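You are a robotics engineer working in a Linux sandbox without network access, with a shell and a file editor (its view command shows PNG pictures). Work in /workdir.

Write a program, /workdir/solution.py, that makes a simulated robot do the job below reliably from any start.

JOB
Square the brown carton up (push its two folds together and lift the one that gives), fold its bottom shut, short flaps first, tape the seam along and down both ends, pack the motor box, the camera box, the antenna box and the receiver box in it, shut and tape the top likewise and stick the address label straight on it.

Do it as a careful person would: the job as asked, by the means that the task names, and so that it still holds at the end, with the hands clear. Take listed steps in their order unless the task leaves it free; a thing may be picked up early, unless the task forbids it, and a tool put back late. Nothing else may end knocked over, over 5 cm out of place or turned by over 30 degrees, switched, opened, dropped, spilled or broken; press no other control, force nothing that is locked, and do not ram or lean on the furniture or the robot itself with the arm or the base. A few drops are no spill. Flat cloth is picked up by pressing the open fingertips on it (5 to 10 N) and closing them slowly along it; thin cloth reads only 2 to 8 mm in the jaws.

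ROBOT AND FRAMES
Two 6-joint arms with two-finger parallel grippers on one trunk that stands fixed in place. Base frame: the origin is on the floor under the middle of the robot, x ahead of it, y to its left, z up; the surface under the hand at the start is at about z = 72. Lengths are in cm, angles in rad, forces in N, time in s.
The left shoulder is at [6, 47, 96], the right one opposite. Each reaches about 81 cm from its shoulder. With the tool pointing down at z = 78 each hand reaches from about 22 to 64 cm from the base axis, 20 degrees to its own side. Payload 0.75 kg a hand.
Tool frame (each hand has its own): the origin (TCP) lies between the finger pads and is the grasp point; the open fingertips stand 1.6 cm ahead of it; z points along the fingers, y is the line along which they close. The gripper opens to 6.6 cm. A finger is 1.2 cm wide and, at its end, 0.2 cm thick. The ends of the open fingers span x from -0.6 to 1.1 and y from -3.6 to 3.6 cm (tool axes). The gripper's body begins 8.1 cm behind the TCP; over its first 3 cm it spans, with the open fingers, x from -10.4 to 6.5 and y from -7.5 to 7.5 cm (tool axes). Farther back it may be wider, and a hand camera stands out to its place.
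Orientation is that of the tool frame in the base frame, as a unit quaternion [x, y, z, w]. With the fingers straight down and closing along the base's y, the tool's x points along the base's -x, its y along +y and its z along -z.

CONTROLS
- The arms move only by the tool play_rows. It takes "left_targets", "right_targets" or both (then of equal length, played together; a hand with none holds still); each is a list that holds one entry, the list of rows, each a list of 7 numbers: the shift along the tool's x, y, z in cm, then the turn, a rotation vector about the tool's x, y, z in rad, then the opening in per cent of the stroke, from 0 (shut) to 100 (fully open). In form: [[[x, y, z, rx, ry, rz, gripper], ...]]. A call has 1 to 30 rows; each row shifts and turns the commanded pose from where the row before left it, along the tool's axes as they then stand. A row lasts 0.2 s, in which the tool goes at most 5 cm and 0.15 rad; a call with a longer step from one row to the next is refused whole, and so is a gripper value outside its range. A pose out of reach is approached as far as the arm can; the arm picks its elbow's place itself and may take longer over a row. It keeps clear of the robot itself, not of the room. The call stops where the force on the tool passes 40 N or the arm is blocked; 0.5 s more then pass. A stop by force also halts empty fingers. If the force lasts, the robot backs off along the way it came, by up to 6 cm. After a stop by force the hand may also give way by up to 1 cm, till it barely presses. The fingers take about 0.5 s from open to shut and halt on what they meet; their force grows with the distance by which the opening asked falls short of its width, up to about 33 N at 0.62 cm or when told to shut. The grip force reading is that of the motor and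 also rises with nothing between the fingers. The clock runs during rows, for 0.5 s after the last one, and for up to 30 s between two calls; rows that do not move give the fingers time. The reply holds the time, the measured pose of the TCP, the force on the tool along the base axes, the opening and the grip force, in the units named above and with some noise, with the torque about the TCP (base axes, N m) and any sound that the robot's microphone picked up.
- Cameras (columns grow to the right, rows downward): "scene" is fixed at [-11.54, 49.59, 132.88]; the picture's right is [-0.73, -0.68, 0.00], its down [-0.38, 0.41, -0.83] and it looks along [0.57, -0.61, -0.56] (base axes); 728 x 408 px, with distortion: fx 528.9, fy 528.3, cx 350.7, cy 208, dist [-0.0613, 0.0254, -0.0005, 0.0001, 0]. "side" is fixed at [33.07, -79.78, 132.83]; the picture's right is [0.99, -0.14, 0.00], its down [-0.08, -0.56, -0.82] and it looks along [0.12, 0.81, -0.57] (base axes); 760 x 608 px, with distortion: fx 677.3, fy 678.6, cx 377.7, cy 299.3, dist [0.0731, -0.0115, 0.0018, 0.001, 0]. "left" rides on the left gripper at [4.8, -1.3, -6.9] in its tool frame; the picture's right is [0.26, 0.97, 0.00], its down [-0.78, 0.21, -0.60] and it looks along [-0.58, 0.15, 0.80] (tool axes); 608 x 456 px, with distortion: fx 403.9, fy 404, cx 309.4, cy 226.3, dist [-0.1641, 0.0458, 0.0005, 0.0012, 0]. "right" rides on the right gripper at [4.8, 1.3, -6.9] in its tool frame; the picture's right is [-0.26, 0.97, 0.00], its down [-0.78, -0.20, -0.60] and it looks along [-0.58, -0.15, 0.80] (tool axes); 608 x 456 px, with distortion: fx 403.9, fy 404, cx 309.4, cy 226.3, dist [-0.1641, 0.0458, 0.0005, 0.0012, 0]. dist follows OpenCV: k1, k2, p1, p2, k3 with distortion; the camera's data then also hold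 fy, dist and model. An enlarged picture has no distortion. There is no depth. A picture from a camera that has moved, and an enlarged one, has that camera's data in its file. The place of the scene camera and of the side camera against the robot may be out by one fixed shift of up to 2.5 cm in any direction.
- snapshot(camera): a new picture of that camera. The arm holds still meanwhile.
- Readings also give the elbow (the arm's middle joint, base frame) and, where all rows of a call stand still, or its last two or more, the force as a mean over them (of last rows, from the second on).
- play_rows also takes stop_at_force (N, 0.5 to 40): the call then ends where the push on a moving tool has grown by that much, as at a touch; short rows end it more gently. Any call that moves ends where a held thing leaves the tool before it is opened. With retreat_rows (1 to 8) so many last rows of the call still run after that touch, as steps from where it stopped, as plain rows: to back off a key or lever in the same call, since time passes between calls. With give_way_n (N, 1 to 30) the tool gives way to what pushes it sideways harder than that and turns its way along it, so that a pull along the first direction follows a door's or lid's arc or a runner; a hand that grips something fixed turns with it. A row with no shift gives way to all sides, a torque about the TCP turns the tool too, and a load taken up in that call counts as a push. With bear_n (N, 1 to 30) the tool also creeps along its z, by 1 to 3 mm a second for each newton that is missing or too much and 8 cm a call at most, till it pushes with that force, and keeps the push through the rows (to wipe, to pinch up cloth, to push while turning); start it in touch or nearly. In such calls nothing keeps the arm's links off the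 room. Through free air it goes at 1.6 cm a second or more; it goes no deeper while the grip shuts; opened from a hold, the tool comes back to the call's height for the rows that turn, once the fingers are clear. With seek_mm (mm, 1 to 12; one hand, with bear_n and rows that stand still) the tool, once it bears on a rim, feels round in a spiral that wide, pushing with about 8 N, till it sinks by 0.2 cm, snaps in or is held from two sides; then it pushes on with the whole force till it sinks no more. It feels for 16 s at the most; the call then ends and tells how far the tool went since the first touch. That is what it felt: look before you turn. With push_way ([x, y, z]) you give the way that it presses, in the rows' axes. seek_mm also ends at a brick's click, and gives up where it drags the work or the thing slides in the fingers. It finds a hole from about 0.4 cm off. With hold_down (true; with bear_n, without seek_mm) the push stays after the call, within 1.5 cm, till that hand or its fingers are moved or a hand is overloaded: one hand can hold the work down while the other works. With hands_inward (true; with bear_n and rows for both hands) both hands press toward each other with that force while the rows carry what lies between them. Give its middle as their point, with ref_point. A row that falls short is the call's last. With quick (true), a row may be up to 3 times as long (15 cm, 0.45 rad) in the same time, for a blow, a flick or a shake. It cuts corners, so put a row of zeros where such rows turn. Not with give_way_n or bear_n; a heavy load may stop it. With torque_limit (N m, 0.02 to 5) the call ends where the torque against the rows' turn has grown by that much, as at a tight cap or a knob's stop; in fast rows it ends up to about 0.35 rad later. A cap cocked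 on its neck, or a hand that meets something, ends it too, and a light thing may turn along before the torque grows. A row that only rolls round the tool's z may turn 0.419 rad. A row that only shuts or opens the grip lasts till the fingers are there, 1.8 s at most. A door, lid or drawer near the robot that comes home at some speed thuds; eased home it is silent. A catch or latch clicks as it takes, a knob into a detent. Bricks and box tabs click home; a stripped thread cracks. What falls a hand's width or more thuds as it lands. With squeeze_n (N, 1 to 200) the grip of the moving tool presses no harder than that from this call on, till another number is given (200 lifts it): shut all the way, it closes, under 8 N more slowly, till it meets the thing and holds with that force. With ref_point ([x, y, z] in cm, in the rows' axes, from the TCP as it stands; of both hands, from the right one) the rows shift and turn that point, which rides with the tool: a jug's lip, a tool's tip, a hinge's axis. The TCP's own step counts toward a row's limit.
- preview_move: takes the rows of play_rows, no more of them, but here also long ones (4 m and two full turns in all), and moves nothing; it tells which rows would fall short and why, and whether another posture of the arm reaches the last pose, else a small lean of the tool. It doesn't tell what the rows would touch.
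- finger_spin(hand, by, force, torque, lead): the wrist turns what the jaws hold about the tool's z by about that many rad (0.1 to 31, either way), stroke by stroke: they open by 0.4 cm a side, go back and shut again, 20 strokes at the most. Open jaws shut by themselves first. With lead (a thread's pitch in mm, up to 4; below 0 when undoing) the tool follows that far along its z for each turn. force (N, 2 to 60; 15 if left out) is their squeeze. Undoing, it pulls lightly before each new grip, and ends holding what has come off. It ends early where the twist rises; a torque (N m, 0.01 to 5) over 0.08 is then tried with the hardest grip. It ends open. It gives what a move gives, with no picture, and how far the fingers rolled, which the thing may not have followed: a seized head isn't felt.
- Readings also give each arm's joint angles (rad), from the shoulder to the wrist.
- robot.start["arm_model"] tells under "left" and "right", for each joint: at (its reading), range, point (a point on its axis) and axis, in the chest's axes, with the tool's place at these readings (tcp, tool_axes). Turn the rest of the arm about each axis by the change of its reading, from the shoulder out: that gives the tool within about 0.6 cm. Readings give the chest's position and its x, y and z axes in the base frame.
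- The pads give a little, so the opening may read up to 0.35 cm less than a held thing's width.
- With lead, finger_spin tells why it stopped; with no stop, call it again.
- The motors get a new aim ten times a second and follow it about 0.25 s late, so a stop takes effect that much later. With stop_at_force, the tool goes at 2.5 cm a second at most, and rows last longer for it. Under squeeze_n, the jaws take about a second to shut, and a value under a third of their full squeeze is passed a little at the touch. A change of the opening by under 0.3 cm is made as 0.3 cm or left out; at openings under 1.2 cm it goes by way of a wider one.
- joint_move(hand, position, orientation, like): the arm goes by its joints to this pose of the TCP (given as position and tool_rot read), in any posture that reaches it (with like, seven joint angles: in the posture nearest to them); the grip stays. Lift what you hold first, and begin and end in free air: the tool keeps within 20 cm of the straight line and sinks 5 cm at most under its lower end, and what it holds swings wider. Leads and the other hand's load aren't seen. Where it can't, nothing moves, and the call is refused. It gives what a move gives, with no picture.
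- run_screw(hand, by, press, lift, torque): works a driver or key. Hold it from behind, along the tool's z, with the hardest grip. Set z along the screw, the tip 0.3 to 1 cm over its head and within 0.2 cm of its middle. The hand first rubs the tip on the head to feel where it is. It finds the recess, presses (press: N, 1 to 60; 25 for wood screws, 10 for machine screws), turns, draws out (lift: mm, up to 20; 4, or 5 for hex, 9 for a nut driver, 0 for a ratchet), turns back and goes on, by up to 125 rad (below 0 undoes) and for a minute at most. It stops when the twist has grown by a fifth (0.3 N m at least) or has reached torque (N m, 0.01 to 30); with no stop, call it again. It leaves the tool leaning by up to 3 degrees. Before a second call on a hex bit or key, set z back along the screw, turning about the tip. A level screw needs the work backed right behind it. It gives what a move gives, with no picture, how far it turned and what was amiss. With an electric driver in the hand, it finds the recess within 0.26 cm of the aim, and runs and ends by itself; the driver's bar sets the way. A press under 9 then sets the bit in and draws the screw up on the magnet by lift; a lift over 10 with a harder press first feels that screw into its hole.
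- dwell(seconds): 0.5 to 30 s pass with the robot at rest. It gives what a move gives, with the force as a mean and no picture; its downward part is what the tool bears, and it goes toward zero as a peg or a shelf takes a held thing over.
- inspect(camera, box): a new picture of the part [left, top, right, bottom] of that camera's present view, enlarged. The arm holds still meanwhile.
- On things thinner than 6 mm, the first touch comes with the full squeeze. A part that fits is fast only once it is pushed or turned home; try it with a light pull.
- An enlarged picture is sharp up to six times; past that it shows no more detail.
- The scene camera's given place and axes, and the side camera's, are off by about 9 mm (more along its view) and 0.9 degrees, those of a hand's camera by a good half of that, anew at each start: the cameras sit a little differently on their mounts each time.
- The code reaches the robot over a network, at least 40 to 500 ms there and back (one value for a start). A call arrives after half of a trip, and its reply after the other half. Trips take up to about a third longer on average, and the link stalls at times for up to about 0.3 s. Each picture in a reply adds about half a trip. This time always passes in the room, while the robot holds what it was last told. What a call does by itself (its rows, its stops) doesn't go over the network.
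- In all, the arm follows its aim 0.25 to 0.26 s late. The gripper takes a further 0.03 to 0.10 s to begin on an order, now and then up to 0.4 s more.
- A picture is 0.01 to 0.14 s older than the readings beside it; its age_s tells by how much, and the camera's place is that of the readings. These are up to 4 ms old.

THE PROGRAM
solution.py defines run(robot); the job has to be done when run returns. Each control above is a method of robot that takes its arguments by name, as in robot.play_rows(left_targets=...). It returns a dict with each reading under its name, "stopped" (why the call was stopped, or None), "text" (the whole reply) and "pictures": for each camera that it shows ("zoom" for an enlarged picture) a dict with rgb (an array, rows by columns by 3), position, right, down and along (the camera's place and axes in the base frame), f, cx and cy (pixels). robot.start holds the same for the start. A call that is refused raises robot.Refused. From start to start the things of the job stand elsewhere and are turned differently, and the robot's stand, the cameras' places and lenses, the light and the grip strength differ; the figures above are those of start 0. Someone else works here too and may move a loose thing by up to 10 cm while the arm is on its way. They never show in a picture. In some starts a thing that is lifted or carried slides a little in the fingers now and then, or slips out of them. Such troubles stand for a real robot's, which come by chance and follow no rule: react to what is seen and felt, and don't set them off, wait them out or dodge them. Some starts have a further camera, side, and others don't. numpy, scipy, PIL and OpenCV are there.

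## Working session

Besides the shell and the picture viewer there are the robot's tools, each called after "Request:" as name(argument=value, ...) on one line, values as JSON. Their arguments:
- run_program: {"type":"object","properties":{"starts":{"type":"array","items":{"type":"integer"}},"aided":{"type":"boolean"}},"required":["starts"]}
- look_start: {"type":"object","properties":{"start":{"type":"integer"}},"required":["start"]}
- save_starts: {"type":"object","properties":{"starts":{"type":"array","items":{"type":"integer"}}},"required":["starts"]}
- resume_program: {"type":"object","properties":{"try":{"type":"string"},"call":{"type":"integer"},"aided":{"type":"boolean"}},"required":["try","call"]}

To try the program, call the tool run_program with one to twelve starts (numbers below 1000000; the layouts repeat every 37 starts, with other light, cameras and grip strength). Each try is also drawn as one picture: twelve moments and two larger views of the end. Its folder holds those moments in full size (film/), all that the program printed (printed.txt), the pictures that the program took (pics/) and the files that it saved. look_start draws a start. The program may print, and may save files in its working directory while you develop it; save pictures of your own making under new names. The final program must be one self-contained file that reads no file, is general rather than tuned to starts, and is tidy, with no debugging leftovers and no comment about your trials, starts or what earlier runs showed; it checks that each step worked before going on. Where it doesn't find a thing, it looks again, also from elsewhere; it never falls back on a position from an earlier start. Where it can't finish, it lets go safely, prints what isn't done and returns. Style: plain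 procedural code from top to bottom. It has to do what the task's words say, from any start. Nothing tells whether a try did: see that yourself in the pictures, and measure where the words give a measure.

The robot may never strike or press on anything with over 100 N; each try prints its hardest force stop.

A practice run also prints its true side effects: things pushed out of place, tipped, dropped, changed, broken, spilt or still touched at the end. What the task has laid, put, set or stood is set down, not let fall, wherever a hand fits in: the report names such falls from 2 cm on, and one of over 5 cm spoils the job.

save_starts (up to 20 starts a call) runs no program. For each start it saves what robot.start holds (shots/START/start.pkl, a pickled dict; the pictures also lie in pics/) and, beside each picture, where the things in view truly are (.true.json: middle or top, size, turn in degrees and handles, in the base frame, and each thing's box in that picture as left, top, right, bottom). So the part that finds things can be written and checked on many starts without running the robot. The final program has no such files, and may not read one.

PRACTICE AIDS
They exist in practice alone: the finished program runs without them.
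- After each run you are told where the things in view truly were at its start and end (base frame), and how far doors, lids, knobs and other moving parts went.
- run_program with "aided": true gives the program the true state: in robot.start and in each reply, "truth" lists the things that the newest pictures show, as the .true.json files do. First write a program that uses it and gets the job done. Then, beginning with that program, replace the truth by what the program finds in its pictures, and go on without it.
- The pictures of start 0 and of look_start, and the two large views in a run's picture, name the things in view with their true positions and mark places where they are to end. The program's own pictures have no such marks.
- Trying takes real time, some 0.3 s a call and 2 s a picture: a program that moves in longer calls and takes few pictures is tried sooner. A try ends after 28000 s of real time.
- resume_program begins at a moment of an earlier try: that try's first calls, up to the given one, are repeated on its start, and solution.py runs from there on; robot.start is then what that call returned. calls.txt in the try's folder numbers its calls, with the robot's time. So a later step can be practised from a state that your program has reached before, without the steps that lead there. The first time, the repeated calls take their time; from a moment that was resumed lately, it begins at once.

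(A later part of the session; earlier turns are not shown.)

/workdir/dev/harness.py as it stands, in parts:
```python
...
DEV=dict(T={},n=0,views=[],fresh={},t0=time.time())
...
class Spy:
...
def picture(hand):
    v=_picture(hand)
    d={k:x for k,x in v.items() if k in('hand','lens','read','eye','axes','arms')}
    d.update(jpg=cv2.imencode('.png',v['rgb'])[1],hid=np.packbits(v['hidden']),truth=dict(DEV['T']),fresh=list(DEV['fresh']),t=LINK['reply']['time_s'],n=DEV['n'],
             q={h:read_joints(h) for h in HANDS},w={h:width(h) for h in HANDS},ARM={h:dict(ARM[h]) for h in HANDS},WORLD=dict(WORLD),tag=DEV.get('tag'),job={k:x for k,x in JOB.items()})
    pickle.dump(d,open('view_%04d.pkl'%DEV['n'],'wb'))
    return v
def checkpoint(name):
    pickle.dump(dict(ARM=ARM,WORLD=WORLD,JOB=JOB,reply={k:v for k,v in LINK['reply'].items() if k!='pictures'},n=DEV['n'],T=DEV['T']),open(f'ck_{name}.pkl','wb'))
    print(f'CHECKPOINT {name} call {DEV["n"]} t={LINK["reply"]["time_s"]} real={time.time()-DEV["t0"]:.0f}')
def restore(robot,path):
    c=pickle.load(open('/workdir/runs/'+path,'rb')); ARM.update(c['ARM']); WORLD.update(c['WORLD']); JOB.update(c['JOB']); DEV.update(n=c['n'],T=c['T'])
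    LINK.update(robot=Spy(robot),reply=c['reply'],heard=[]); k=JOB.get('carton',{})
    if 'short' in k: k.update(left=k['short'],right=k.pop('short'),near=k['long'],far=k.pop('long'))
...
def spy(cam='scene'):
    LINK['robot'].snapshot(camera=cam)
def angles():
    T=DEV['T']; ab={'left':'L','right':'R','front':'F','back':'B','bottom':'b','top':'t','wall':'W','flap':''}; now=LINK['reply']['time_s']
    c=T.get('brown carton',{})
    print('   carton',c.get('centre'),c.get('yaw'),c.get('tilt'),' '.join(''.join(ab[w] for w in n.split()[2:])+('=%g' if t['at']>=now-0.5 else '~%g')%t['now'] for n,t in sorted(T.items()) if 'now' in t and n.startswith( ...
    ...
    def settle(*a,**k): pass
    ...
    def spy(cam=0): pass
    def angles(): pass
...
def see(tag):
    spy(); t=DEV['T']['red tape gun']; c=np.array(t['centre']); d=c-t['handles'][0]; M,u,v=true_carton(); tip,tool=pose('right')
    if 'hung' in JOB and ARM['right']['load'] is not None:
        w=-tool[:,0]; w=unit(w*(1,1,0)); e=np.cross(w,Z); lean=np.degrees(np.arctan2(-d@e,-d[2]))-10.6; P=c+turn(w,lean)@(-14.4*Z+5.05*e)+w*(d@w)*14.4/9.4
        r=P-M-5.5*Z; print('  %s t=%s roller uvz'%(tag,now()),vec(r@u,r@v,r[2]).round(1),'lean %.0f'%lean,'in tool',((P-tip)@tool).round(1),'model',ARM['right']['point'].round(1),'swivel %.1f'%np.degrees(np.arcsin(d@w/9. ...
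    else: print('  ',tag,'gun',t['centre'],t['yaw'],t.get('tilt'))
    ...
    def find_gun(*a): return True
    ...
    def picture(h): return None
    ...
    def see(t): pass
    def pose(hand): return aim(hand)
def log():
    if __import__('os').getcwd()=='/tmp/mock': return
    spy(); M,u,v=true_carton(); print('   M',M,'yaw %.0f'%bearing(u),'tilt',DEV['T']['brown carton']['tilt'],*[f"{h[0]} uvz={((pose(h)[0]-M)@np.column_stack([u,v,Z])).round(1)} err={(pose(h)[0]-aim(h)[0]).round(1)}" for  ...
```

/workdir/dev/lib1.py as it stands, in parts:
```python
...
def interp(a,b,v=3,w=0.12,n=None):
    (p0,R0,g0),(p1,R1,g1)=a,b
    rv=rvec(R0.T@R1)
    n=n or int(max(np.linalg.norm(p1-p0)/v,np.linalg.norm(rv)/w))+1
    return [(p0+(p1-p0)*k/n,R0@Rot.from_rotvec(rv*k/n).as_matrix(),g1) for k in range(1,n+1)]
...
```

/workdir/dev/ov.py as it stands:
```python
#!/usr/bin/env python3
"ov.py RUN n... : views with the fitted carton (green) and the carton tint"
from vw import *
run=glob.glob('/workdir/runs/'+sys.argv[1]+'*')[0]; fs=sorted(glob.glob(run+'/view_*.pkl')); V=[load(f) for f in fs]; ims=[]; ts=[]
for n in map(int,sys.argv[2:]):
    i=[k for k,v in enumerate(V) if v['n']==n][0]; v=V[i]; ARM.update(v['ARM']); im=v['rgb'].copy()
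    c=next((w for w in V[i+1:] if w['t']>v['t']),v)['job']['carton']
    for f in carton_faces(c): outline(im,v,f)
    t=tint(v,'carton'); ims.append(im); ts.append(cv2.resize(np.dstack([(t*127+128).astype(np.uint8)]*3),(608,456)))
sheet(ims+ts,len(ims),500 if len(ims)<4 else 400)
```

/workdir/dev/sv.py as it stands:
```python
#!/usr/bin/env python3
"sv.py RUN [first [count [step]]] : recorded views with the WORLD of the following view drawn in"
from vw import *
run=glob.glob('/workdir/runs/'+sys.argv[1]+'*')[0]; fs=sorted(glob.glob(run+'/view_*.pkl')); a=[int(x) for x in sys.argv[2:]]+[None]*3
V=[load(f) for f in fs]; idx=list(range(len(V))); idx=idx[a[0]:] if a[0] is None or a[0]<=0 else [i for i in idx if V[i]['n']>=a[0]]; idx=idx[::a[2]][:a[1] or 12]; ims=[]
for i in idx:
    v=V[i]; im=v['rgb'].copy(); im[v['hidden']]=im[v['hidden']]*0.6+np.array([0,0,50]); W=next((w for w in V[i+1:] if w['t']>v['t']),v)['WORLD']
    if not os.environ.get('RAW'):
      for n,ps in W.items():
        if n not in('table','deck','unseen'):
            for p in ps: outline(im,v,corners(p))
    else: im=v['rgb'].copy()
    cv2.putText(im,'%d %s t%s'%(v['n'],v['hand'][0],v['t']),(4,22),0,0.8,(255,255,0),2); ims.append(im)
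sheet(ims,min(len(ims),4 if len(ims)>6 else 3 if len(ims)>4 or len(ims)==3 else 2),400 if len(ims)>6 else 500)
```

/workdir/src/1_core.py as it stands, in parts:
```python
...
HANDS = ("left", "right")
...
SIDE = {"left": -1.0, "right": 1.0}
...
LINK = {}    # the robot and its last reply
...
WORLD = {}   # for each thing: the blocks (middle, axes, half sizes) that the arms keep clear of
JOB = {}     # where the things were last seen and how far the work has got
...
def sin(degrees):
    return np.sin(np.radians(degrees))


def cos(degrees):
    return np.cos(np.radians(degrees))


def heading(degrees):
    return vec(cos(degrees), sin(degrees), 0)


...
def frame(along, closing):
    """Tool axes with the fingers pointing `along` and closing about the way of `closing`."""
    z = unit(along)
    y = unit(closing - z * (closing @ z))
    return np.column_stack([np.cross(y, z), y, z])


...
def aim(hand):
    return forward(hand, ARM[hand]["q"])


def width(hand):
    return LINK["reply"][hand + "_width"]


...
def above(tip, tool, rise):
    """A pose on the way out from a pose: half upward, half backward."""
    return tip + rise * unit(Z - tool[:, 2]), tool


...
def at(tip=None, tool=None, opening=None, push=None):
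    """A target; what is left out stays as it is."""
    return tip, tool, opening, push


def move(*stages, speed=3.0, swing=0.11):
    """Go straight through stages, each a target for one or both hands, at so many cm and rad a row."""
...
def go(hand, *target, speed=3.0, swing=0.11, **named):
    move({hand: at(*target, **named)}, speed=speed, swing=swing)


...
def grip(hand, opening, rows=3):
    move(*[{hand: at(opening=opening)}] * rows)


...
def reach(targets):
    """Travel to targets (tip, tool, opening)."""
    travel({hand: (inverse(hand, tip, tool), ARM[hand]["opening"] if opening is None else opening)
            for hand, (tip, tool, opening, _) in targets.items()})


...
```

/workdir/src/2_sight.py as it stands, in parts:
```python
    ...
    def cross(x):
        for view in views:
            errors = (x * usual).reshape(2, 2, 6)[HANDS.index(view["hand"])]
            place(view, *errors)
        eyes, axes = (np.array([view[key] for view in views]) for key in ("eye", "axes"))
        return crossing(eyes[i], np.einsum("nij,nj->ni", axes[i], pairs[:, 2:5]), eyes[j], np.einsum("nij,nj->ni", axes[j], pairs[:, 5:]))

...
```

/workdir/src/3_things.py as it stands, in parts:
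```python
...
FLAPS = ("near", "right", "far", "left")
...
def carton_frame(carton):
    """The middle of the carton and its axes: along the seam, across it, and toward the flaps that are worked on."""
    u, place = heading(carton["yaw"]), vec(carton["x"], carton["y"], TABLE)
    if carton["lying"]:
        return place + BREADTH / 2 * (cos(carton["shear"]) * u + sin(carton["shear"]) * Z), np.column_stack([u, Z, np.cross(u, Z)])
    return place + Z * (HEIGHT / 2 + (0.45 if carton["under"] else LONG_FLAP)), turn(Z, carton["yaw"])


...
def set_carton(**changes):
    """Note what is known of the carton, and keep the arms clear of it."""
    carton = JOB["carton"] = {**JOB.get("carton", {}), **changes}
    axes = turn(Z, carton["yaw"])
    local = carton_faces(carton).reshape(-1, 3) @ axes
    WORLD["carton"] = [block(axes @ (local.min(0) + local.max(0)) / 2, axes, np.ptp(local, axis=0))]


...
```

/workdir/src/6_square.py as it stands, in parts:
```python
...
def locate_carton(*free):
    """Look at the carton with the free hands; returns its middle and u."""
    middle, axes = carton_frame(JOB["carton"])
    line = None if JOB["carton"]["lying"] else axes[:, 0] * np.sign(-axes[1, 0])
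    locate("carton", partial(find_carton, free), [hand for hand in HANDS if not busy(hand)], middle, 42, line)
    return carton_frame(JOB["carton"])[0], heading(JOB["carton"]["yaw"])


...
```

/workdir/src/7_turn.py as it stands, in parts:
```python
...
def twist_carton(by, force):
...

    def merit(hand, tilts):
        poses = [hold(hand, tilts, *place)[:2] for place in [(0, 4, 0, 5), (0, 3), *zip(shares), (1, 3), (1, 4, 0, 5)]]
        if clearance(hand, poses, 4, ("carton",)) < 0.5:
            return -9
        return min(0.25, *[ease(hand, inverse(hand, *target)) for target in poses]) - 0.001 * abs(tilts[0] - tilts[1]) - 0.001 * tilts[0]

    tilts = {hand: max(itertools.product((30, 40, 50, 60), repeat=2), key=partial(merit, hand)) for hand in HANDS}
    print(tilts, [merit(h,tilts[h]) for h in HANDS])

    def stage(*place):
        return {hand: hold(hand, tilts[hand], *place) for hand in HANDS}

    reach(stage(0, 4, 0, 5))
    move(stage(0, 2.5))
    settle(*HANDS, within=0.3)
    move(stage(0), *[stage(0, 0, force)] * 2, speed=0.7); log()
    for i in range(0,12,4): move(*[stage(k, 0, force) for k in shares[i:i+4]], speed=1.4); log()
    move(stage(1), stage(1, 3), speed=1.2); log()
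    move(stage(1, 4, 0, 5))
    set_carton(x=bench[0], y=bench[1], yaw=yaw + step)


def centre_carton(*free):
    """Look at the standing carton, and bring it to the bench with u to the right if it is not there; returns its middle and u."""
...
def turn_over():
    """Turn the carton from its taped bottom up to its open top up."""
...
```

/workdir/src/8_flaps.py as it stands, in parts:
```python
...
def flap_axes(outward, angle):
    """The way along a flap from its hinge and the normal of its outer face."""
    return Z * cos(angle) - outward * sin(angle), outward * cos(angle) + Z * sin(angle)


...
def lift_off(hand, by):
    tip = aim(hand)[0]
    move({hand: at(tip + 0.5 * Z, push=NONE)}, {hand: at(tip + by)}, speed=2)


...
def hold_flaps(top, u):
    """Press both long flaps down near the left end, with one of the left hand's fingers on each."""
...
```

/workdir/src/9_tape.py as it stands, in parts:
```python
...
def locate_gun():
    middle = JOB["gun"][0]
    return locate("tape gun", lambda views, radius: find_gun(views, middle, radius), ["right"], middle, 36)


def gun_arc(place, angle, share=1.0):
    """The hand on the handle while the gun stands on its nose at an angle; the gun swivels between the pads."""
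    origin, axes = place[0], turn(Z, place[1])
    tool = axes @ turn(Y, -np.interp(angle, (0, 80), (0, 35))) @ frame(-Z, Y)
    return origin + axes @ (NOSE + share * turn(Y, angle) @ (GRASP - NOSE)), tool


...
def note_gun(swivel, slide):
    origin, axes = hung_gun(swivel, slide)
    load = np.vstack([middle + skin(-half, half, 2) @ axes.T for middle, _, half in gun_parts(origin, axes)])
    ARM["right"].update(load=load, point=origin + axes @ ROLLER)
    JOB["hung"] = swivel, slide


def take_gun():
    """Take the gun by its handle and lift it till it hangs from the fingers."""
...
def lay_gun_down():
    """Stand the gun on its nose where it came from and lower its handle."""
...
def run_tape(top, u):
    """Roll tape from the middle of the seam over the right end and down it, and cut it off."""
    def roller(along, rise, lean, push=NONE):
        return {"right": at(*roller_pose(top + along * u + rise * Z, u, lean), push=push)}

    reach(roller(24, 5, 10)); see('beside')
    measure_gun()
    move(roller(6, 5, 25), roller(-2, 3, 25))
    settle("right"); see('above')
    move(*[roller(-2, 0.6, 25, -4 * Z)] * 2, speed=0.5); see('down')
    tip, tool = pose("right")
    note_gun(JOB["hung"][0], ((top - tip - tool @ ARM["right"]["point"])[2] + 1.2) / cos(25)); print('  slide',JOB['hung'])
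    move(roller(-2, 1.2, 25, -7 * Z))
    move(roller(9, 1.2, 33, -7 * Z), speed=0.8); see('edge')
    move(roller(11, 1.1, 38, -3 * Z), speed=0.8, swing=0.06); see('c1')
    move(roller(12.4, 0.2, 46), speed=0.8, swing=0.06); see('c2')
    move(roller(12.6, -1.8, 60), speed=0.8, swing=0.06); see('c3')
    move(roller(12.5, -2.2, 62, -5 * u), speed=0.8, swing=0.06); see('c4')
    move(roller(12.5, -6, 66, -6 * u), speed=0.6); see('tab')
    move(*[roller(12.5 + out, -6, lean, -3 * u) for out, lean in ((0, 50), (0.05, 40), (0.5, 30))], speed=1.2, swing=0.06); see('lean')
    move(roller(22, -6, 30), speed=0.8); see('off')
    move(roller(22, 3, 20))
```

```bash
cd /workdir && python3 - <<'E'
s=open('src/9_tape.py').read()
a=s.index("    move(roller(9, 1.2, 33"); b=s.index("    move(roller(12.5, -6, 66")
s=s[:a]+'''    move(roller(9, 1.2, 33, -7 * Z), speed=0.8); see('edge')
    move(roller(11, 1.1, 38, -3 * Z), speed=0.8, swing=0.06); see('c1')
    move(roller(13.2, 0.5, 46), speed=0.8, swing=0.06); see('c2')
    move(roller(14, -1.8, 60), speed=0.8, swing=0.06); see('c3')
    move(roller(12.5, -2, 62, -5 * u), speed=0.8, swing=0.06); see('c4')
'''+s[b:]
open('src/9_tape.py','w').write(s)
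s=open('src/7_turn.py').read()
s=s.replace("    print(tilts, [merit(h,tilts[h]) for h in HANDS])\n","")
a=s.index("    move(stage(0), *[stage(0, 0, force)] * 2"); b=s.index("    set_carton(x=bench[0], y=bench[1], yaw=yaw + step)")
s=s[:a]+'''    move(stage(0), *[stage(0, 0, force)] * 2, speed=0.7)
    move(*[stage(k, 0, force) for k in shares], stage(1), stage(1, 3), speed=1.4)
    move(stage(1, 4, 0, 5))
'''+s[b:]
open('src/7_turn.py','w').write(s)
E
cat > dev/m6.py <<'E'
def main(robot):
    restore(robot,'082_start0/ck_turned.pkl'); middle,u=carton_frame(JOB['carton'])[0],heading(JOB['carton']['yaw']); top=middle+5.5*Z
    hold_flaps(top,u); take_gun(); run_tape(top,u); lift_off('left',5*Z); lay_gun_down(); checkpoint('bottom')
    turn_over(); spy(); angles(); checkpoint('flipped'); locate_carton(*FLAPS)
E
dev/mk dev/m6.py && python3 dev/mock.py 0 082_start0/ck_turned.pkl
```

```text
05:13:42
  slide (-9, np.float64(0.6620267513775091))
CHECKPOINT bottom call 336 t=564.9 real=1
CHECKPOINT flipped call 344 t=591.7 real=1
END t 595.8 calls 345 real 2
MOCK OK 41 calls 595.8 s
```

Request:
resume_program(try="082_start0", call=304, aided=true)

```text
start 0: the program ran to its end; ended at 607 s after 69 calls; force stops 0; side effects: ct motor is still touched; ct camera is still touched; ct antenna is still touched; ct receiver is still touched; picture: runs/083_start0/film.png
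truly, at the start (base frame, cm): brown carton middle [44.3, -10.8, 72.2], turned -108.0 degrees; motor box middle [37.4, 23.9, 74.0], turned 157.0 degrees; brown carton inside top [40.1, -9.4, 79.8], turned -108.0 degrees; camera box middle [31.3, 6.9, 73.8], turned 117.0 degrees; antenna box middle [46.6, 22.0, 73.4], turned -79.0 degrees; receiver box middle [41.0, 9.2, 73.2], turned 88.0 degrees; address label middle [56.1, 13.2, 79.5], turned -66.0 degrees; label feeder middle [59.6, 14.8, 75.7], turned -66.0 degrees; brown carton left bottom flap middle [37.3, -4.9, 72.8], turned to 0.0 degrees (shut 90.0, open 0.0); brown carton back bottom flap middle [31.3, -22.4, 73.1], turned to 0.0 degrees (shut 90.0, open 0.0); brown carton front bottom flap middle [35.9, -8.1, 72.2], turned to 0.0 degrees (shut 90.0, open 0.0); brown carton back wall middle [39.8, -25.1, 73.1], turned to 178.0 degrees (shut 90.0, open 0.0); brown carton right bottom flap middle [30.6, -25.8, 72.4], turned to -0.0 degrees (shut 90.0, open 0.0); brown carton left wall middle [45.4, -7.5, 72.8], turned to 2.0 degrees (shut 90.0, open 0.0); brown carton right wall middle [38.7, -28.4, 72.4], turned to 2.0 degrees (shut 90.0, open 0.0); brown carton back top flap middle [48.2, -27.8, 73.1], turned to 0.0 degrees (shut 90.0, open 0.0)
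truly, at the end (base frame, cm): brown carton middle [30.4, -9.5, 77.2], turned 90.0 degrees; motor box middle [13.9, 4.6, 85.3], turned 89.0 degrees; camera box middle [14.1, -5.1, 85.1], turned 178.0 degrees; antenna box middle [4.0, 4.7, 84.7], turned 179.0 degrees; receiver box middle [3.9, -4.9, 84.5], turned -1.0 degrees; address label middle [56.1, 13.2, 79.5], turned -66.0 degrees; brown carton right top flap middle [38.2, 1.7, 85.7], turned to 1.5 degrees (shut 90.0, open 0.0); brown carton left top flap middle [38.0, -20.5, 85.7], turned to 1.4 degrees (shut 90.0, open 0.0); brown carton right wall middle [38.2, 1.8, 77.2], turned to 88.8 degrees (shut 90.0, open 0.0); brown carton left wall middle [38.0, -20.6, 77.2], turned to 88.8 degrees (shut 90.0, open 0.0); brown carton back top flap middle [45.8, -9.3, 86.1], turned to -0.8 degrees (shut 90.0, open 0.0); brown carton front top flap middle [30.5, -9.5, 86.1], turned to 1.3 degrees (shut 90.0, open 0.0); label feeder middle [59.6, 14.8, 75.7], turned -66.0 degrees; brown carton right bottom flap middle [38.2, -2.0, 73.0], turned to 96.9 degrees (shut 90.0, open 0.0); brown carton left bottom flap middle [38.0, -16.8, 72.9], turned to 95.4 degrees (shut 90.0, open 0.0); brown carton back wall middle [45.8, -9.3, 77.2], turned to 91.2 degrees (shut 90.0, open 0.0)
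truly, parts that move: brown carton left bottom flap turns from 90 (shut) to 0 (open) degrees: 0 at the start, 0 to 99.1 on the way, 95.4 at the end; brown carton back bottom flap turns from 90 (shut) to 0 (open) degrees: 0 at the start, 0 to 90.8 on the way, 90.6 at the end; brown carton front bottom flap turns from 90 (shut) to 0 (open) degrees: 0 at the start, 0 to 90.7 on the way, 90.6 at the end; brown carton back wall turns from 90 (shut) to 0 (open) degrees: 178 at the start, 91.2 to 178 on the way, 91.2 at the end; brown carton right bottom flap turns from 90 (shut) to 0 (open) degrees: -0 at the start, -0 to 100.5 on the way, 96.9 at the end; brown carton left wall turns from 90 (shut) to 0 (open) degrees: 2 at the start, 2 to 88.8 on the way, 88.8 at the end; brown carton right wall turns from 90 (shut) to 0 (open) degrees: 2 at the start, 2 to 88.8 on the way, 88.8 at the end; brown carton back top flap turns from 90 (shut) to 0 (open) degrees: 0 at the start, -3.4 to 0.4 on the way, -0.8 at the end
] yaw 1.2 q=0.77 cpu 0.3 (old)
     506.9 gun err [0.4 0.8] yaw 1.2 q=0.51 cpu 0.3 
  beside t=525.1 roller uvz [23.5  0.2  3.7] lean 10 in tool [-4.1 -3.9 20.3] model [-3.3 -3.4 19.8] swivel 1.9 F [18.  4.  6.] w 2.16 M [39.6 -9.9 84.6] -90 
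   hung [-10.34   0.39] 0.7554009253846734
  above t=530.2 roller uvz [-2.7  0.5  2.1] lean 24 in tool [-4.5 -3.9 20.2] model [-3.  -3.4 19.9] swivel 4.8 F [22. 14.  8.] w 2.16 M [39.6 -9.9 84.6] -90 
      532.1 heard: rip
  down t=532.1 roller uvz [-2.5  0.8  0.7] lean 25 in tool [-4.6 -3.9 20.1] model [-3.  -3.4 19.9] swivel 6.1 F [13.  8. 14.] w 2.16 M [39.6 -9.9 84.6] -90 
  slide (np.float64(-10.335272026062013), np.float64(-0.09048977875635844))
      537.5 heard: rip, rip, rip
  edge t=537.5 roller uvz [8.5 0.7 0.7] lean 33 in tool [-4.4 -3.3 20.2] model [-3.  -3.4 20. ] swivel 7.0 F [11.  4.  7.] w 2.16 M [39.6 -9.9 84.6] -90 
      539.3 heard: rip
  c1 t=539.3 roller uvz [10.1  0.6  0.7] lean 38 in tool [-4.5 -3.2 20.2] model [-3.  -3.4 20. ] swivel 8.0 F [13.  3.  2.] w 2.16 M [39.6 -9.9 84.6] -90 
  c2 t=541.5 roller uvz [12.   0.5  0.5] lean 46 in tool [-4.3 -3.5 20.2] model [-3.  -3.4 20. ] swivel 9.5 F [ 0.  0. -1.] w 2.16 M [39.6 -9.9 84.6] -90 
  c3 t=544.3 roller uvz [12.7  0.2 -1.9] lean 59 in tool [-4.  -3.6 20.2] model [-3.  -3.4 20. ] swivel 11.1 F [ 1.  0. -1.] w 2.16 M [39.6 -9.9 84.6] -90 
      545.5 heard: rip
  c4 t=545.5 roller uvz [11.9  0.3 -3. ] lean 57 in tool [-3.5 -5.6 19.9] model [-3.  -3.4 20. ] swivel 10.4 F [ 0. -8.  1.] w 2.27 M [39.6 -9.9 84.6] -90 
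      548.2 heard: rip
  tab t=548.2 roller uvz [11.9  0.6 -7.3] lean 61 in tool [-3.5 -5.7 19.9] model [-3.  -3.4 20. ] swivel 11.0 F [ 1. -9.  1.] w 2.27 M [39.6 -9.9 84.6] -90 
      551.2 heard: snap
  lean t=551.2 roller uvz [13.5  0.5 -6.3] lean 26 in tool [-3.9 -5.9 19.8] model [-3.  -3.4 20. ] swivel 5.5 F [-7. -7. -4.] w 2.27 M [39.6 -9.9 84.6] -90 
  off t=554.4 roller uvz [23.1 -0.1 -7.3] lean 24 in tool [-3.7 -6.  19.9] model [-3.  -3.4 20. ] swivel 4.4 F [ 2. -0. -7.] w 2.24 M [39.6 -9.9 84.6] -90 
CHECKPOINT bottom call 357 t=573.2 real=137
     576.9 carton  x 38.9 y -9.3 yaw -89.5 err [-0.3  0.6  0.1] yaw 0.5 q=0.90 cpu 0.3
   carton [30.4, -9.5, 77.2] 90.0 90 Bb=90.6 Bt=-0.8 BW=91.2 Fb~90.6 Ft=1.3 Lb=95.4 Lt=1.4 LW=88.8 Rb=96.9 Rt=1.5 RW=88.8
CHECKPOINT flipped call 370 t=601.9 real=161
     606.5 carton  x 37.8 y -8.9 yaw -89.6 N6 R6 F0 L0 err [-0.3  0.6  0.3] yaw 0.4 q=0.97 cpu 1.3
END t 606.5 calls 373 real 166
```

```bash
cd /workdir/dev && ls ../runs/083_start0/*.pkl && python3 ov.py 083 $(ls ../runs/083_start0/view_*.pkl | tail -4 | sed 's/.*view_0*//;s/.pkl//') && RAW=1 python3 sv.py 083 -4
```

```text
../runs/083_start0/ck_bottom.pkl
../runs/083_start0/ck_flipped.pkl
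../runs/083_start0/view_0311.pkl
../runs/083_start0/view_0313.pkl
../runs/083_start0/view_0325.pkl
../runs/083_start0/view_0359.pkl
../runs/083_start0/view_0360.pkl
../runs/083_start0/view_0372.pkl
../runs/083_start0/view_0373.pkl
```

View /workdir/v/a.jpg

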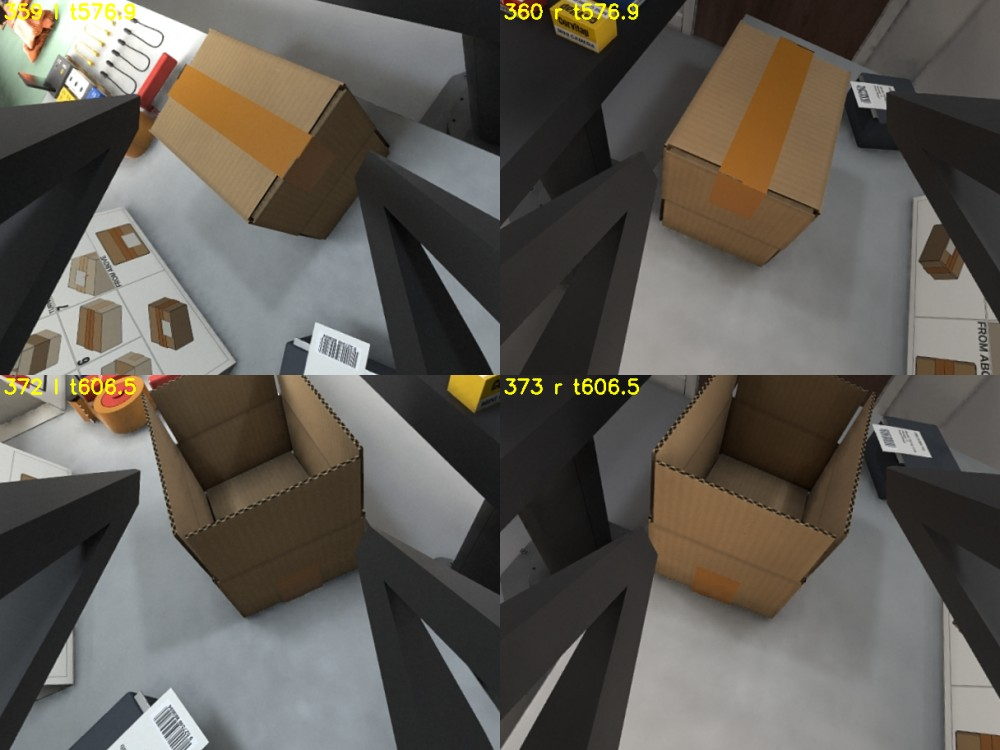

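```bash
cd /workdir && cat > src/9a_pack.py <<'E'


# ---------------------------------------------------------------- packing

def splay_stage(top, u, angle, off=0.0):
    """Each hand's shut fingertips on the inner face of a long flap that leans outward by an angle."""
    stage, lean = {}, np.interp(angle, (20, 75), (24, 12))
    for hand in HANDS:
        s = SIDE[hand]
        outward = s * np.cross(Z, u)
        along, normal = flap_axes(outward, -angle)
        force = np.interp(angle, (-5, 10, 90), (0, 22, 33)) / 5.5 * (not off)
        stage[hand] = at(top + 7.65 * outward + 5.5 * along - (0.6 + off) * normal,
                         frame(-s * u * sin(lean) + 0.15 * outward - Z * cos(lean), -s * u), 0, force * normal)
    return stage


def splay_long_flaps():
    """Bend both long flaps outward, so that a hand fits in between them."""
    middle, u = centre_carton(*FLAPS)
    stage = partial(splay_stage, middle + 5.3 * Z, u)
    reach({hand: at(*above(tip, tool, 6), 0) for hand, (tip, tool, _, _) in stage(0, 1.8).items()})
    move(stage(0, 1.8))
    settle(*HANDS)
    for a in range(-5,75,20): move(*[stage(angle) for angle in range(a, a+21, 5)]); log(); angles()
    move(stage(75, 0.01), stage(50, 2), stage(30, 4), speed=1.5)
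    set_carton(near=-35, far=-35)
E
sed -i 's#for f in src/\[0-9\]\*.py#for f in $(ls src/[0-9]*.py | LC_ALL=C sort)#' dev/mk; LC_ALL=C ls src
cat > dev/m6.py <<'E'
def main(robot):
    restore(robot,'083_start0/ck_flipped.pkl'); splay_long_flaps(); log(); angles(); checkpoint('splayed'); locate_carton(*FLAPS)
E
dev/mk dev/m6.py && python3 dev/mock.py 0 083_start0/ck_flipped.pkl
```

```text
1_core.py
2_sight.py
3_things.py
4_find.py
5_boxes.py
6_square.py
7_turn.py
8_flaps.py
9_tape.py
9a_pack.py
05:19:35
CHECKPOINT splayed call 380 t=627.3 real=1
END t 630.8 calls 381 real 1
MOCK OK 11 calls 630.8 s
```

Request:
resume_program(try="083_start0", call=370, aided=true)

```text
start 0: the program ran to its end; ended at 600 s after 1 calls; force stops 0; side effects: ct motor is still touched; ct camera is still touched; ct antenna is still touched; ct receiver is still touched; picture: runs/084_start0/film.png
truly, at the start (base frame, cm): brown carton middle [44.3, -10.8, 72.2], turned -108.0 degrees; motor box middle [37.4, 23.9, 74.0], turned 157.0 degrees; brown carton inside top [40.1, -9.4, 79.8], turned -108.0 degrees; camera box middle [31.3, 6.9, 73.8], turned 117.0 degrees; antenna box middle [46.6, 22.0, 73.4], turned -79.0 degrees; receiver box middle [41.0, 9.2, 73.2], turned 88.0 degrees; address label middle [56.1, 13.2, 79.5], turned -66.0 degrees; label feeder middle [59.6, 14.8, 75.7], turned -66.0 degrees; brown carton left bottom flap middle [37.3, -4.9, 72.8], turned to 0.0 degrees (shut 90.0, open 0.0); brown carton back bottom flap middle [31.3, -22.4, 73.1], turned to 0.0 degrees (shut 90.0, open 0.0); brown carton front bottom flap middle [35.9, -8.1, 72.2], turned to 0.0 degrees (shut 90.0, open 0.0); brown carton back wall middle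 [39.8, -25.1, 73.1], turned to 178.0 degrees (shut 90.0, open 0.0); brown carton right bottom flap middle [30.6, -25.8, 72.4], turned to -0.0 degrees (shut 90.0, open 0.0); brown carton left wall middle [45.4, -7.5, 72.8], turned to 2.0 degrees (shut 90.0, open 0.0); brown carton right wall middle [38.7, -28.4, 72.4], turned to 2.0 degrees (shut 90.0, open 0.0); brown carton back top flap middle [48.2, -27.8, 73.1], turned to 0.0 degrees (shut 90.0, open 0.0)
truly, at the end (base frame, cm): brown carton middle [46.4, -11.7, 84.6], turned 91.0 degrees; motor box middle [13.9, 4.6, 85.3], turned 89.0 degrees; brown carton inside top [38.7, -11.9, 89.1], turned 91.0 degrees; camera box middle [14.1, -5.1, 85.1], turned 178.0 degrees; antenna box middle [4.0, 4.7, 84.7], turned 179.0 degrees; receiver box middle [3.9, -4.9, 84.5], turned -1.0 degrees; address label middle [56.1, 13.2, 79.5], turned -66.0 degrees; brown carton left bottom flap middle [39.0, -19.1, 88.9], turned to 96.2 degrees (shut 90.0, open 0.0); brown carton left wall middle [39.0, -22.9, 84.6], turned to 88.7 degrees (shut 90.0, open 0.0); brown carton back bottom flap middle [34.8, -11.6, 89.7], turned to 90.4 degrees (shut 90.0, open 0.0); brown carton right bottom flap middle [38.4, -4.3, 88.9], turned to 96.4 degrees (shut 90.0, open 0.0); brown carton back wall middle [31.0, -11.7, 84.6], turned to 91.3 degrees (shut 90.0, open 0.0); brown carton right wall middle [38.4, -0.5, 84.6], turned to 88.7 degrees (shut 90.0, open 0.0); brown carton left top flap middle [39.0, -22.9, 76.2], turned to -0.0 degrees (shut 90.0, open 0.0); brown carton front bottom flap middle [42.6, -11.8, 89.7], turned to 90.5 degrees (shut 90.0, open 0.0); brown carton back top flap middle [31.0, -11.7, 75.8], turned to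 -0.8 degrees (shut 90.0, open 0.0)
truly, parts that move: brown carton left bottom flap turns from 90 (shut) to 0 (open) degrees: 0 at the start, 0 to 97.5 on the way, 96.2 at the end; brown carton back bottom flap turns from 90 (shut) to 0 (open) degrees: 0 at the start, 0 to 90.6 on the way, 90.4 at the end; brown carton front bottom flap turns from 90 (shut) to 0 (open) degrees: 0 at the start, 0 to 90.6 on the way, 90.5 at the end; brown carton back wall turns from 90 (shut) to 0 (open) degrees: 178 at the start, 91.3 to 178 on the way, 91.3 at the end; brown carton right bottom flap turns from 90 (shut) to 0 (open) degrees: -0 at the start, -0 to 96.9 on the way, 96.4 at the end; brown carton left wall turns from 90 (shut) to 0 (open) degrees: 2 at the start, 2 to 88.7 on the way, 88.7 at the end; brown carton right wall turns from 90 (shut) to 0 (open) degrees: 2 at the start, 2 to 88.7 on the way, 88.7 at the end; brown carton back top flap turns from 90 (shut) to 0 (open) degrees: 0 at the start, -3.3 to 0.4 on the way, -0.8 at the end
Traceback (most recent call last):
  File "solution.py", line 1752, in run
    try: main(robot)
         ~~~~^^^^^^^
  File "solution.py", line 1795, in main
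    restore(robot,'083_start0/ck_flipped.pkl'); splay_long_flaps(); log(); angles(); checkpoint('splayed'); locate_carton(*FLAPS)
                                                ~~~~~~~~~~~~~~~~^^
  File "solution.py", line 1678, in splay_long_flaps
    middle, u = centre_carton(*FLAPS)
                ~~~~~~~~~~~~~^^^^^^^^
  File "solution.py", line 1418, in centre_carton
    middle, u = locate_carton(*free)
                ~~~~~~~~~~~~~^^^^^^^
  File "solution.py", line 1152, in locate_carton
    locate("carton", partial(find_carton, free), [hand for hand in HANDS if not busy(hand)], middle, 42, line)
    ~~~~~~^^^^^^^^^^^^^^^^^^^^^^^^^^^^^^^^^^^^^^^^^^^^^^^^^^^^^^^^^^^^^^^^^^^^^^^^^^^^^^^^^^^^^^^^^^^^^^^^^^^^
  File "solution.py", line 970, in locate
    travel({hand: (q, OPEN) for hand, q in postures.items() if not busy(hand)})
    ~~~~~~^^^^^^^^^^^^^^^^^^^^^^^^^^^^^^^^^^^^^^^^^^^^^^^^^^^^^^^^^^^^^^^^^^^^^
  File "solution.py", line 474, in travel
    raise Trouble(f"the {hand} hand did not get where it was sent")
<run_path>.Trouble: the left hand did not get where it was sent
END t 599.6 calls 371 real 78
```

```bash
cd /workdir && ls runs/084_start0 | head -20; tail -22 runs/083_start0/calls.txt | cut -c1-200; echo; tail -22 runs/084_start0/calls.txt | cut -c1-200
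```

```text
calls.txt
film
film.png
pics
printed.txt
solution.py
352 560.6 s play_rows
353 562.4 s play_rows
354 569.0 s play_rows
355 569.8 s play_rows
356 572.0 s play_rows
357 573.2 s play_rows
358 576.9 s play_rows
359 577.0 s snapshot
360 577.1 s snapshot
361 581.0 s play_rows
362 582.0 s play_rows
363 582.8 s play_rows
364 583.6 s play_rows
365 586.0 s play_rows
366 592.7 s play_rows
367 597.9 s play_rows
368 600.7 s play_rows
369 601.9 s play_rows
370 602.0 s snapshot
371 606.5 s play_rows
372 606.6 s snapshot
373 606.8 s snapshot

350 552.5 s play_rows
351 554.9 s play_rows
352 557.1 s play_rows
353 559.0 s play_rows
354 565.7 s play_rows
355 566.5 s play_rows
356 568.9 s play_rows
357 570.2 s play_rows
358 573.9 s play_rows
359 574.0 s snapshot
360 574.1 s snapshot
361 577.8 s play_rows
362 579.0 s play_rows
363 579.8 s play_rows
364 580.6 s play_rows
365 582.6 s play_rows
366 589.3 s play_rows
367 591.4 s play_rows
368 594.2 s play_rows
369 595.2 s play_rows
370 595.3 s snapshot
371 599.6 s play_rows
```

View /workdir/runs/084_start0/film.png

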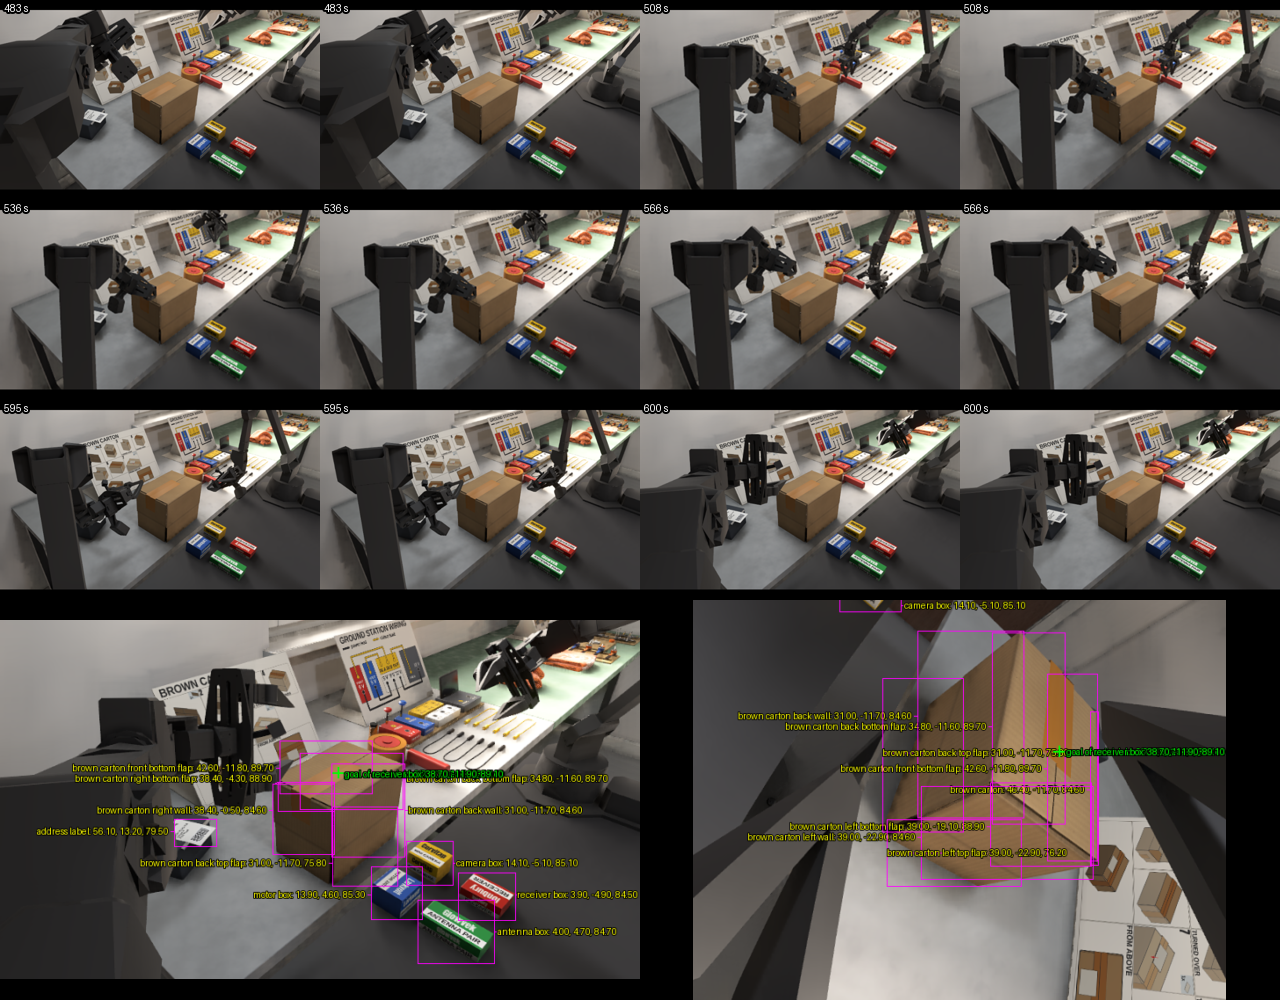

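```bash
cd /workdir && paste <(awk '{print $1,$2,$4}' runs/083_start0/calls.txt) <(awk '{print $2}' runs/084_start0/calls.txt) | awk '$1>=300 && $1<=370 {printf "%s:%s/%s(%.1f) ",$1,$2,$4,$4-$2}'; echo; head -3 runs/083_start0/calls.txt; sed -n 300,312p runs/083_start0/calls.txt; cat runs/084_start0/printed.txt | head -5
```

```text
300:476.6/476.6(0.0) 301:477.8/477.8(0.0) 302:482.5/482.5(0.0) 303:482.6/482.6(0.0) 304:482.8/482.8(0.0) 305:489.7/489.7(0.0) 306:492.5/492.5(0.0) 307:493.5/493.5(0.0) 308:494.3/494.3(0.0) 309:496.7/496.7(0.0) 310:499.7/499.7(0.0) 311:499.8/499.8(0.0) 312:506.9/506.9(0.0) 313:507.0/507.0(0.0) 314:508.4/508.4(0.0) 315:509.2/509.2(0.0) 316:510.0/510.0(0.0) 317:510.8/510.8(0.0) 318:512.0/512.0(0.0) 319:513.6/513.6(0.0) 320:519.0/516.3(-2.7) 321:521.1/518.3(-2.8) 322:522.9/520.1(-2.8) 323:525.1/522.1(-3.0) 324:525.2/522.2(-3.0) 325:525.3/522.3(-3.0) 326:527.8/524.7(-3.1) 327:528.6/525.5(-3.1) 328:529.4/526.3(-3.1) 329:530.2/527.1(-3.1) 330:530.3/527.2(-3.1) 331:532.1/529.0(-3.1) 332:532.2/529.1(-3.1) 333:533.3/530.2(-3.1) 334:537.5/534.4(-3.1) 335:537.6/534.5(-3.1) 336:539.3/536.2(-3.1) 337:539.4/536.3(-3.1) 338:541.5/538.3(-3.2) 339:541.6/538.4(-3.2) 340:544.3/541.1(-3.2) 341:544.4/541.2(-3.2) 342:545.5/542.2(-3.3) 343:545.5/542.3(-3.2) 344:548.2/544.8(-3.4) 345:548.3/544.9(-3.4) 346:551.2/547.8(-3.4) 347:551.3/547.9(-3.4) 348:554.4/550.9(-3.5) 349:554.4/551.0(-3.4) 350:555.9/552.5(-3.4) 351:558.3/554.9(-3.4) 352:560.6/557.1(-3.5) 353:562.4/559.0(-3.4) 354:569.0/565.7(-3.3) 355:569.8/566.5(-3.3) 356:572.0/568.9(-3.1) 357:573.2/570.2(-3.0) 358:576.9/573.9(-3.0) 359:577.0/574.0(-3.0) 360:577.1/574.1(-3.0) 361:581.0/577.8(-3.2) 362:582.0/579.0(-3.0) 363:582.8/579.8(-3.0) 364:583.6/580.6(-3.0) 365:586.0/582.6(-3.4) 366:592.7/589.3(-3.4) 367:597.9/591.4(-6.5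) 368:600.7/594.2(-6.5) 369:601.9/595.2(-6.7) 370:602.0/595.3(-6.7) 
1 2.3 s play_rows
2 2.4 s snapshot
3 2.5 s snapshot
300 476.6 s play_rows
301 477.8 s play_rows
302 482.5 s play_rows
303 482.6 s snapshot
304 482.8 s snapshot
305 489.7 s play_rows
306 492.5 s play_rows
307 493.5 s play_rows
308 494.3 s play_rows
309 496.7 s play_rows
310 499.7 s play_rows
311 499.8 s snapshot
312 506.9 s play_rows
Traceback (most recent call last):
  File "solution.py", line 1752, in run
    try: main(robot)
         ~~~~^^^^^^^
  File "solution.py", line 1795, in main
```

```bash
cd /workdir && cat >> dev/harness.py <<'E'
def gunlog(tag):
    if __import__('os').getcwd()=='/tmp/mock': return
    spy(); t=DEV['T']['red tape gun']; tip,tool=pose('right'); print('  ',tag,'handle in tool',((np.array(t['handles'][0])-tip)@tool).round(1),'centre',((np.array(t['centre'])-tip)@tool).round(1),'c',t['centre'],'yaw',t['yaw'],'tilt',t.get('tilt'),'w',width('right'),'err',(tip-aim('right')[0]).round(1),'F',np.round(LINK['reply']['right_contact_force']),'' if 'red tape gun' in DEV['fresh'] else 'OLD')
E
cat > dev/m6.py <<'E'
def take_gun():
    views = locate_gun()
    tip, tool = gun_arc(JOB["gun"], 0)
    reach({"right": at(tip + 7 * Z, tool, 4.5)})
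    seen = JOB["gun"][0]
    find_gun(views + [picture("right")], seen, 3)
    tip, tool = gun_arc(JOB["gun"], 0)
    go("right", tip + 3.5 * Z, tool)
    settle("right")
    go("right", tip, speed=1.2); gunlog('down')
    grip("right", 0, 4); gunlog('shut')
    note_gun(-11, 0)
    del WORLD["gun"]
    for angle in range(10, 81, 10): move({"right": at(*gun_arc(JOB["gun"], angle))}, speed=1.5); gunlog(angle)
    tip, tool = aim("right")
    go("right", tip + 6 * Z - 8 * heading(JOB["gun"][1]), speed=1.5); gunlog('up')
    go("right", tool=frame(-Z, tool[:, 1])); gunlog('hung')
def main(robot):
    restore(robot,'082_start0/ck_turned.pkl'); middle,u=carton_frame(JOB['carton'])[0],heading(JOB['carton']['yaw']); top=middle+5.5*Z
    hold_flaps(top,u); take_gun(); print(DEV['T']['red tape gun'])
E
dev/mk dev/m6.py && python3 dev/mock.py 0 082_start0/ck_turned.pkl | tail -1
```

```text
05:22:26
MOCK OK 19 calls 523.6 s
```

Request:
resume_program(try="082_start0", call=304, aided=true)

```text
start 0: the program ran to its end; ended at 529 s after 37 calls; force stops 0; side effects: ct carton back bottom is still touched; ct carton front bottom is still touched; ct gun is still touched; ct motor is still touched; ct camera is still touched; ct antenna is still touched; picture: runs/085_start0/film.png
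truly, at the start (base frame, cm): brown carton middle [44.3, -10.8, 72.2], turned -108.0 degrees; motor box middle [37.4, 23.9, 74.0], turned 157.0 degrees; brown carton inside top [40.1, -9.4, 79.8], turned -108.0 degrees; camera box middle [31.3, 6.9, 73.8], turned 117.0 degrees; antenna box middle [46.6, 22.0, 73.4], turned -79.0 degrees; receiver box middle [41.0, 9.2, 73.2], turned 88.0 degrees; address label middle [56.1, 13.2, 79.5], turned -66.0 degrees; label feeder middle [59.6, 14.8, 75.7], turned -66.0 degrees; brown carton left bottom flap middle [37.3, -4.9, 72.8], turned to 0.0 degrees (shut 90.0, open 0.0); brown carton back bottom flap middle [31.3, -22.4, 73.1], turned to 0.0 degrees (shut 90.0, open 0.0); brown carton front bottom flap middle [35.9, -8.1, 72.2], turned to 0.0 degrees (shut 90.0, open 0.0); brown carton back wall middle [39.8, -25.1, 73.1], turned to 178.0 degrees (shut 90.0, open 0.0); brown carton right bottom flap middle [30.6, -25.8, 72.4], turned to -0.0 degrees (shut 90.0, open 0.0); brown carton left wall middle [45.4, -7.5, 72.8], turned to 2.0 degrees (shut 90.0, open 0.0); brown carton right wall middle [38.7, -28.4, 72.4], turned to 2.0 degrees (shut 90.0, open 0.0); brown carton back top flap middle [48.2, -27.8, 73.1], turned to 0.0 degrees (shut 90.0, open 0.0)
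truly, at the end (base frame, cm): brown carton middle [47.2, -9.9, 84.6], turned 90.0 degrees; motor box middle [13.9, 4.6, 85.3], turned 89.0 degrees; brown carton inside top [39.5, -9.8, 89.1], turned 90.0 degrees; camera box middle [14.1, -5.1, 85.1], turned 178.0 degrees; antenna box middle [4.0, 4.7, 84.7], turned 179.0 degrees; receiver box middle [3.9, -4.9, 84.5], turned -1.0 degrees; address label middle [56.1, 13.2, 79.5], turned -66.0 degrees; brown carton right bottom flap middle [39.5, -2.3, 88.8], turned to 97.0 degrees (shut 90.0, open 0.0); brown carton right wall middle [39.6, 1.5, 84.6], turned to 88.7 degrees (shut 90.0, open 0.0); brown carton back bottom flap middle [35.6, -9.5, 89.7], turned to 90.7 degrees (shut 90.0, open 0.0); brown carton front bottom flap middle [43.4, -9.9, 89.7], turned to 90.6 degrees (shut 90.0, open 0.0); red tape gun middle [56.4, -51.0, 93.7], turned -6.0 degrees; brown carton back wall middle [31.8, -9.5, 84.6], turned to 91.3 degrees (shut 90.0, open 0.0); brown carton right top flap middle [39.6, 1.5, 76.1], turned to -0.0 degrees (shut 90.0, open 0.0); brown carton left bottom flap middle [39.5, -17.1, 88.9], turned to 96.8 degrees (shut 90.0, open 0.0); brown carton back top flap middle [31.6, -9.5, 75.8], turned to -3.5 degrees (shut 90.0, open 0.0)
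truly, parts that move: brown carton left bottom flap turns from 90 (shut) to 0 (open) degrees: 0 at the start, 0 to 97.5 on the way, 96.8 at the end; brown carton back bottom flap turns from 90 (shut) to 0 (open) degrees: 0 at the start, 0 to 90.7 on the way, 90.7 at the end; brown carton front bottom flap turns from 90 (shut) to 0 (open) degrees: 0 at the start, 0 to 90.6 on the way, 90.6 at the end; brown carton back wall turns from 90 (shut) to 0 (open) degrees: 178 at the start, 91.3 to 178 on the way, 91.3 at the end; brown carton right bottom flap turns from 90 (shut) to 0 (open) degrees: -0 at the start, -0 to 97 on the way, 97 at the end; brown carton left wall turns from 90 (shut) to 0 (open) degrees: 2 at the start, 2 to 88.6 on the way, 88.6 at the end; brown carton right wall turns from 90 (shut) to 0 (open) degrees: 2 at the start, 2 to 88.7 on the way, 88.7 at the end; brown carton back top flap turns from 90 (shut) to 0 (open) degrees: 0 at the start, -3.7 to 0.4 on the way, -3.5 at the end
     499.7 gun err [0.3 0.7] yaw 1.1 q=0.73 cpu 0.3 (old)
     507.0 gun err [0.3 0.8] yaw 1.2 q=0.43 cpu 0.3 
   down handle in tool [ 2.8 -0.8 -0.3] centre [-6.4  0.8 -0.3] c [50.7, -50.0, 74.9] yaw -6.0 tilt 0 w 4.51 err [ 0.1 -0.   0.2] F [1. 0. 5.] 
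   shut handle in tool [ 2.9 -0.6 -0.3] centre [-6.5  0.9 -0.3] c [50.8, -50.0, 74.9] yaw -6.0 tilt 0 w 2.16 err [ 0.1 -0.   0.2] F [ 3. -1.  6.] 
   10 handle in tool [ 2.9 -0.7 -0.7] centre [-6.2  0.9  1.2] c [50.8, -49.9, 77.0] yaw -6.0 tilt 8 w 2.18 err [-0.3  0.  -0.4] F [ 11.  -0. -13.] 
   20 handle in tool [ 2.8 -0.7 -1.2] centre [-5.7  0.9  2.8] c [51.7, -50.0, 79.3] yaw -6.0 tilt 18 w 2.18 err [-0.4 -0.  -0.5] F [  1.  -0. -13.] 
   30 handle in tool [ 2.5 -0.7 -1.7] centre [-4.7  0.9  4.3] c [53.1, -50.2, 81.4] yaw -6.0 tilt 28 w 2.18 err [-0.5 -0.1 -0.6] F [  5.  -0. -11.] 
   40 handle in tool [ 2.2 -0.7 -2. ] centre [-3.5  0.9  5.4] c [54.8, -50.4, 83.2] yaw -6.0 tilt 37 w 2.18 err [-0.6 -0.1 -0.7] F [  2.  -0. -14.] 
   50 handle in tool [ 2.  -0.8 -2.2] centre [-2.7  0.8  5.8] c [57.5, -50.8, 85.8] yaw -6.0 tilt 40 w 2.16 err [-0.6 -0.2 -0.4] F [-12.   1.  -4.] 
   60 handle in tool [ 1.9 -0.9 -2.3] centre [-2.   0.8  6.2] c [60.9, -51.2, 87.6] yaw -6.0 tilt 40 w 2.16 err [-0.4 -0.2 -0.3] F [-13.   2.  -4.] 
   70 handle in tool [ 1.7 -0.9 -2.5] centre [-1.7  0.7  6.3] c [64.7, -51.5, 88.9] yaw -6.0 tilt 39 w 2.16 err [-0.4 -0.2 -0.5] F [-14.   2.  -5.] 
   80 handle in tool [ 1.6 -0.9 -2.6] centre [-1.2  0.6  6.4] c [68.4, -52.1, 89.4] yaw -6.0 tilt 40 w 2.16 err [-0.4 -0.3 -0.6] F [-15.   1.  -4.] 
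   up handle in tool [ 1.4 -0.9 -2.7] centre [-0.5  0.7  6.5] c [59.9, -51.2, 94.4] yaw -6.0 tilt 45 w 2.16 err [-0.4 -0.3 -1.1] F [16. -0. -4.] 
   hung handle in tool [ 1.5 -1.  -2.3] centre [-0.3  0.8  6.9] c [56.4, -51.0, 93.7] yaw -6.0 tilt 79 w 2.16 err [-0.2 -0.5 -0.1] F [-19.   2. -10.] 
{'name': 'red tape gun', 'centre': [56.4, -51.0, 93.7], 'size': [30.7, 12.5, 5.8], 'yaw': -6.0, 'tilt': 79, 'foot_top_z': [78.1, 109.3], 'handles': [[54.5, -52.6, 102.9]], 'at': 528.9}
END t 528.9 calls 341 real 42
```

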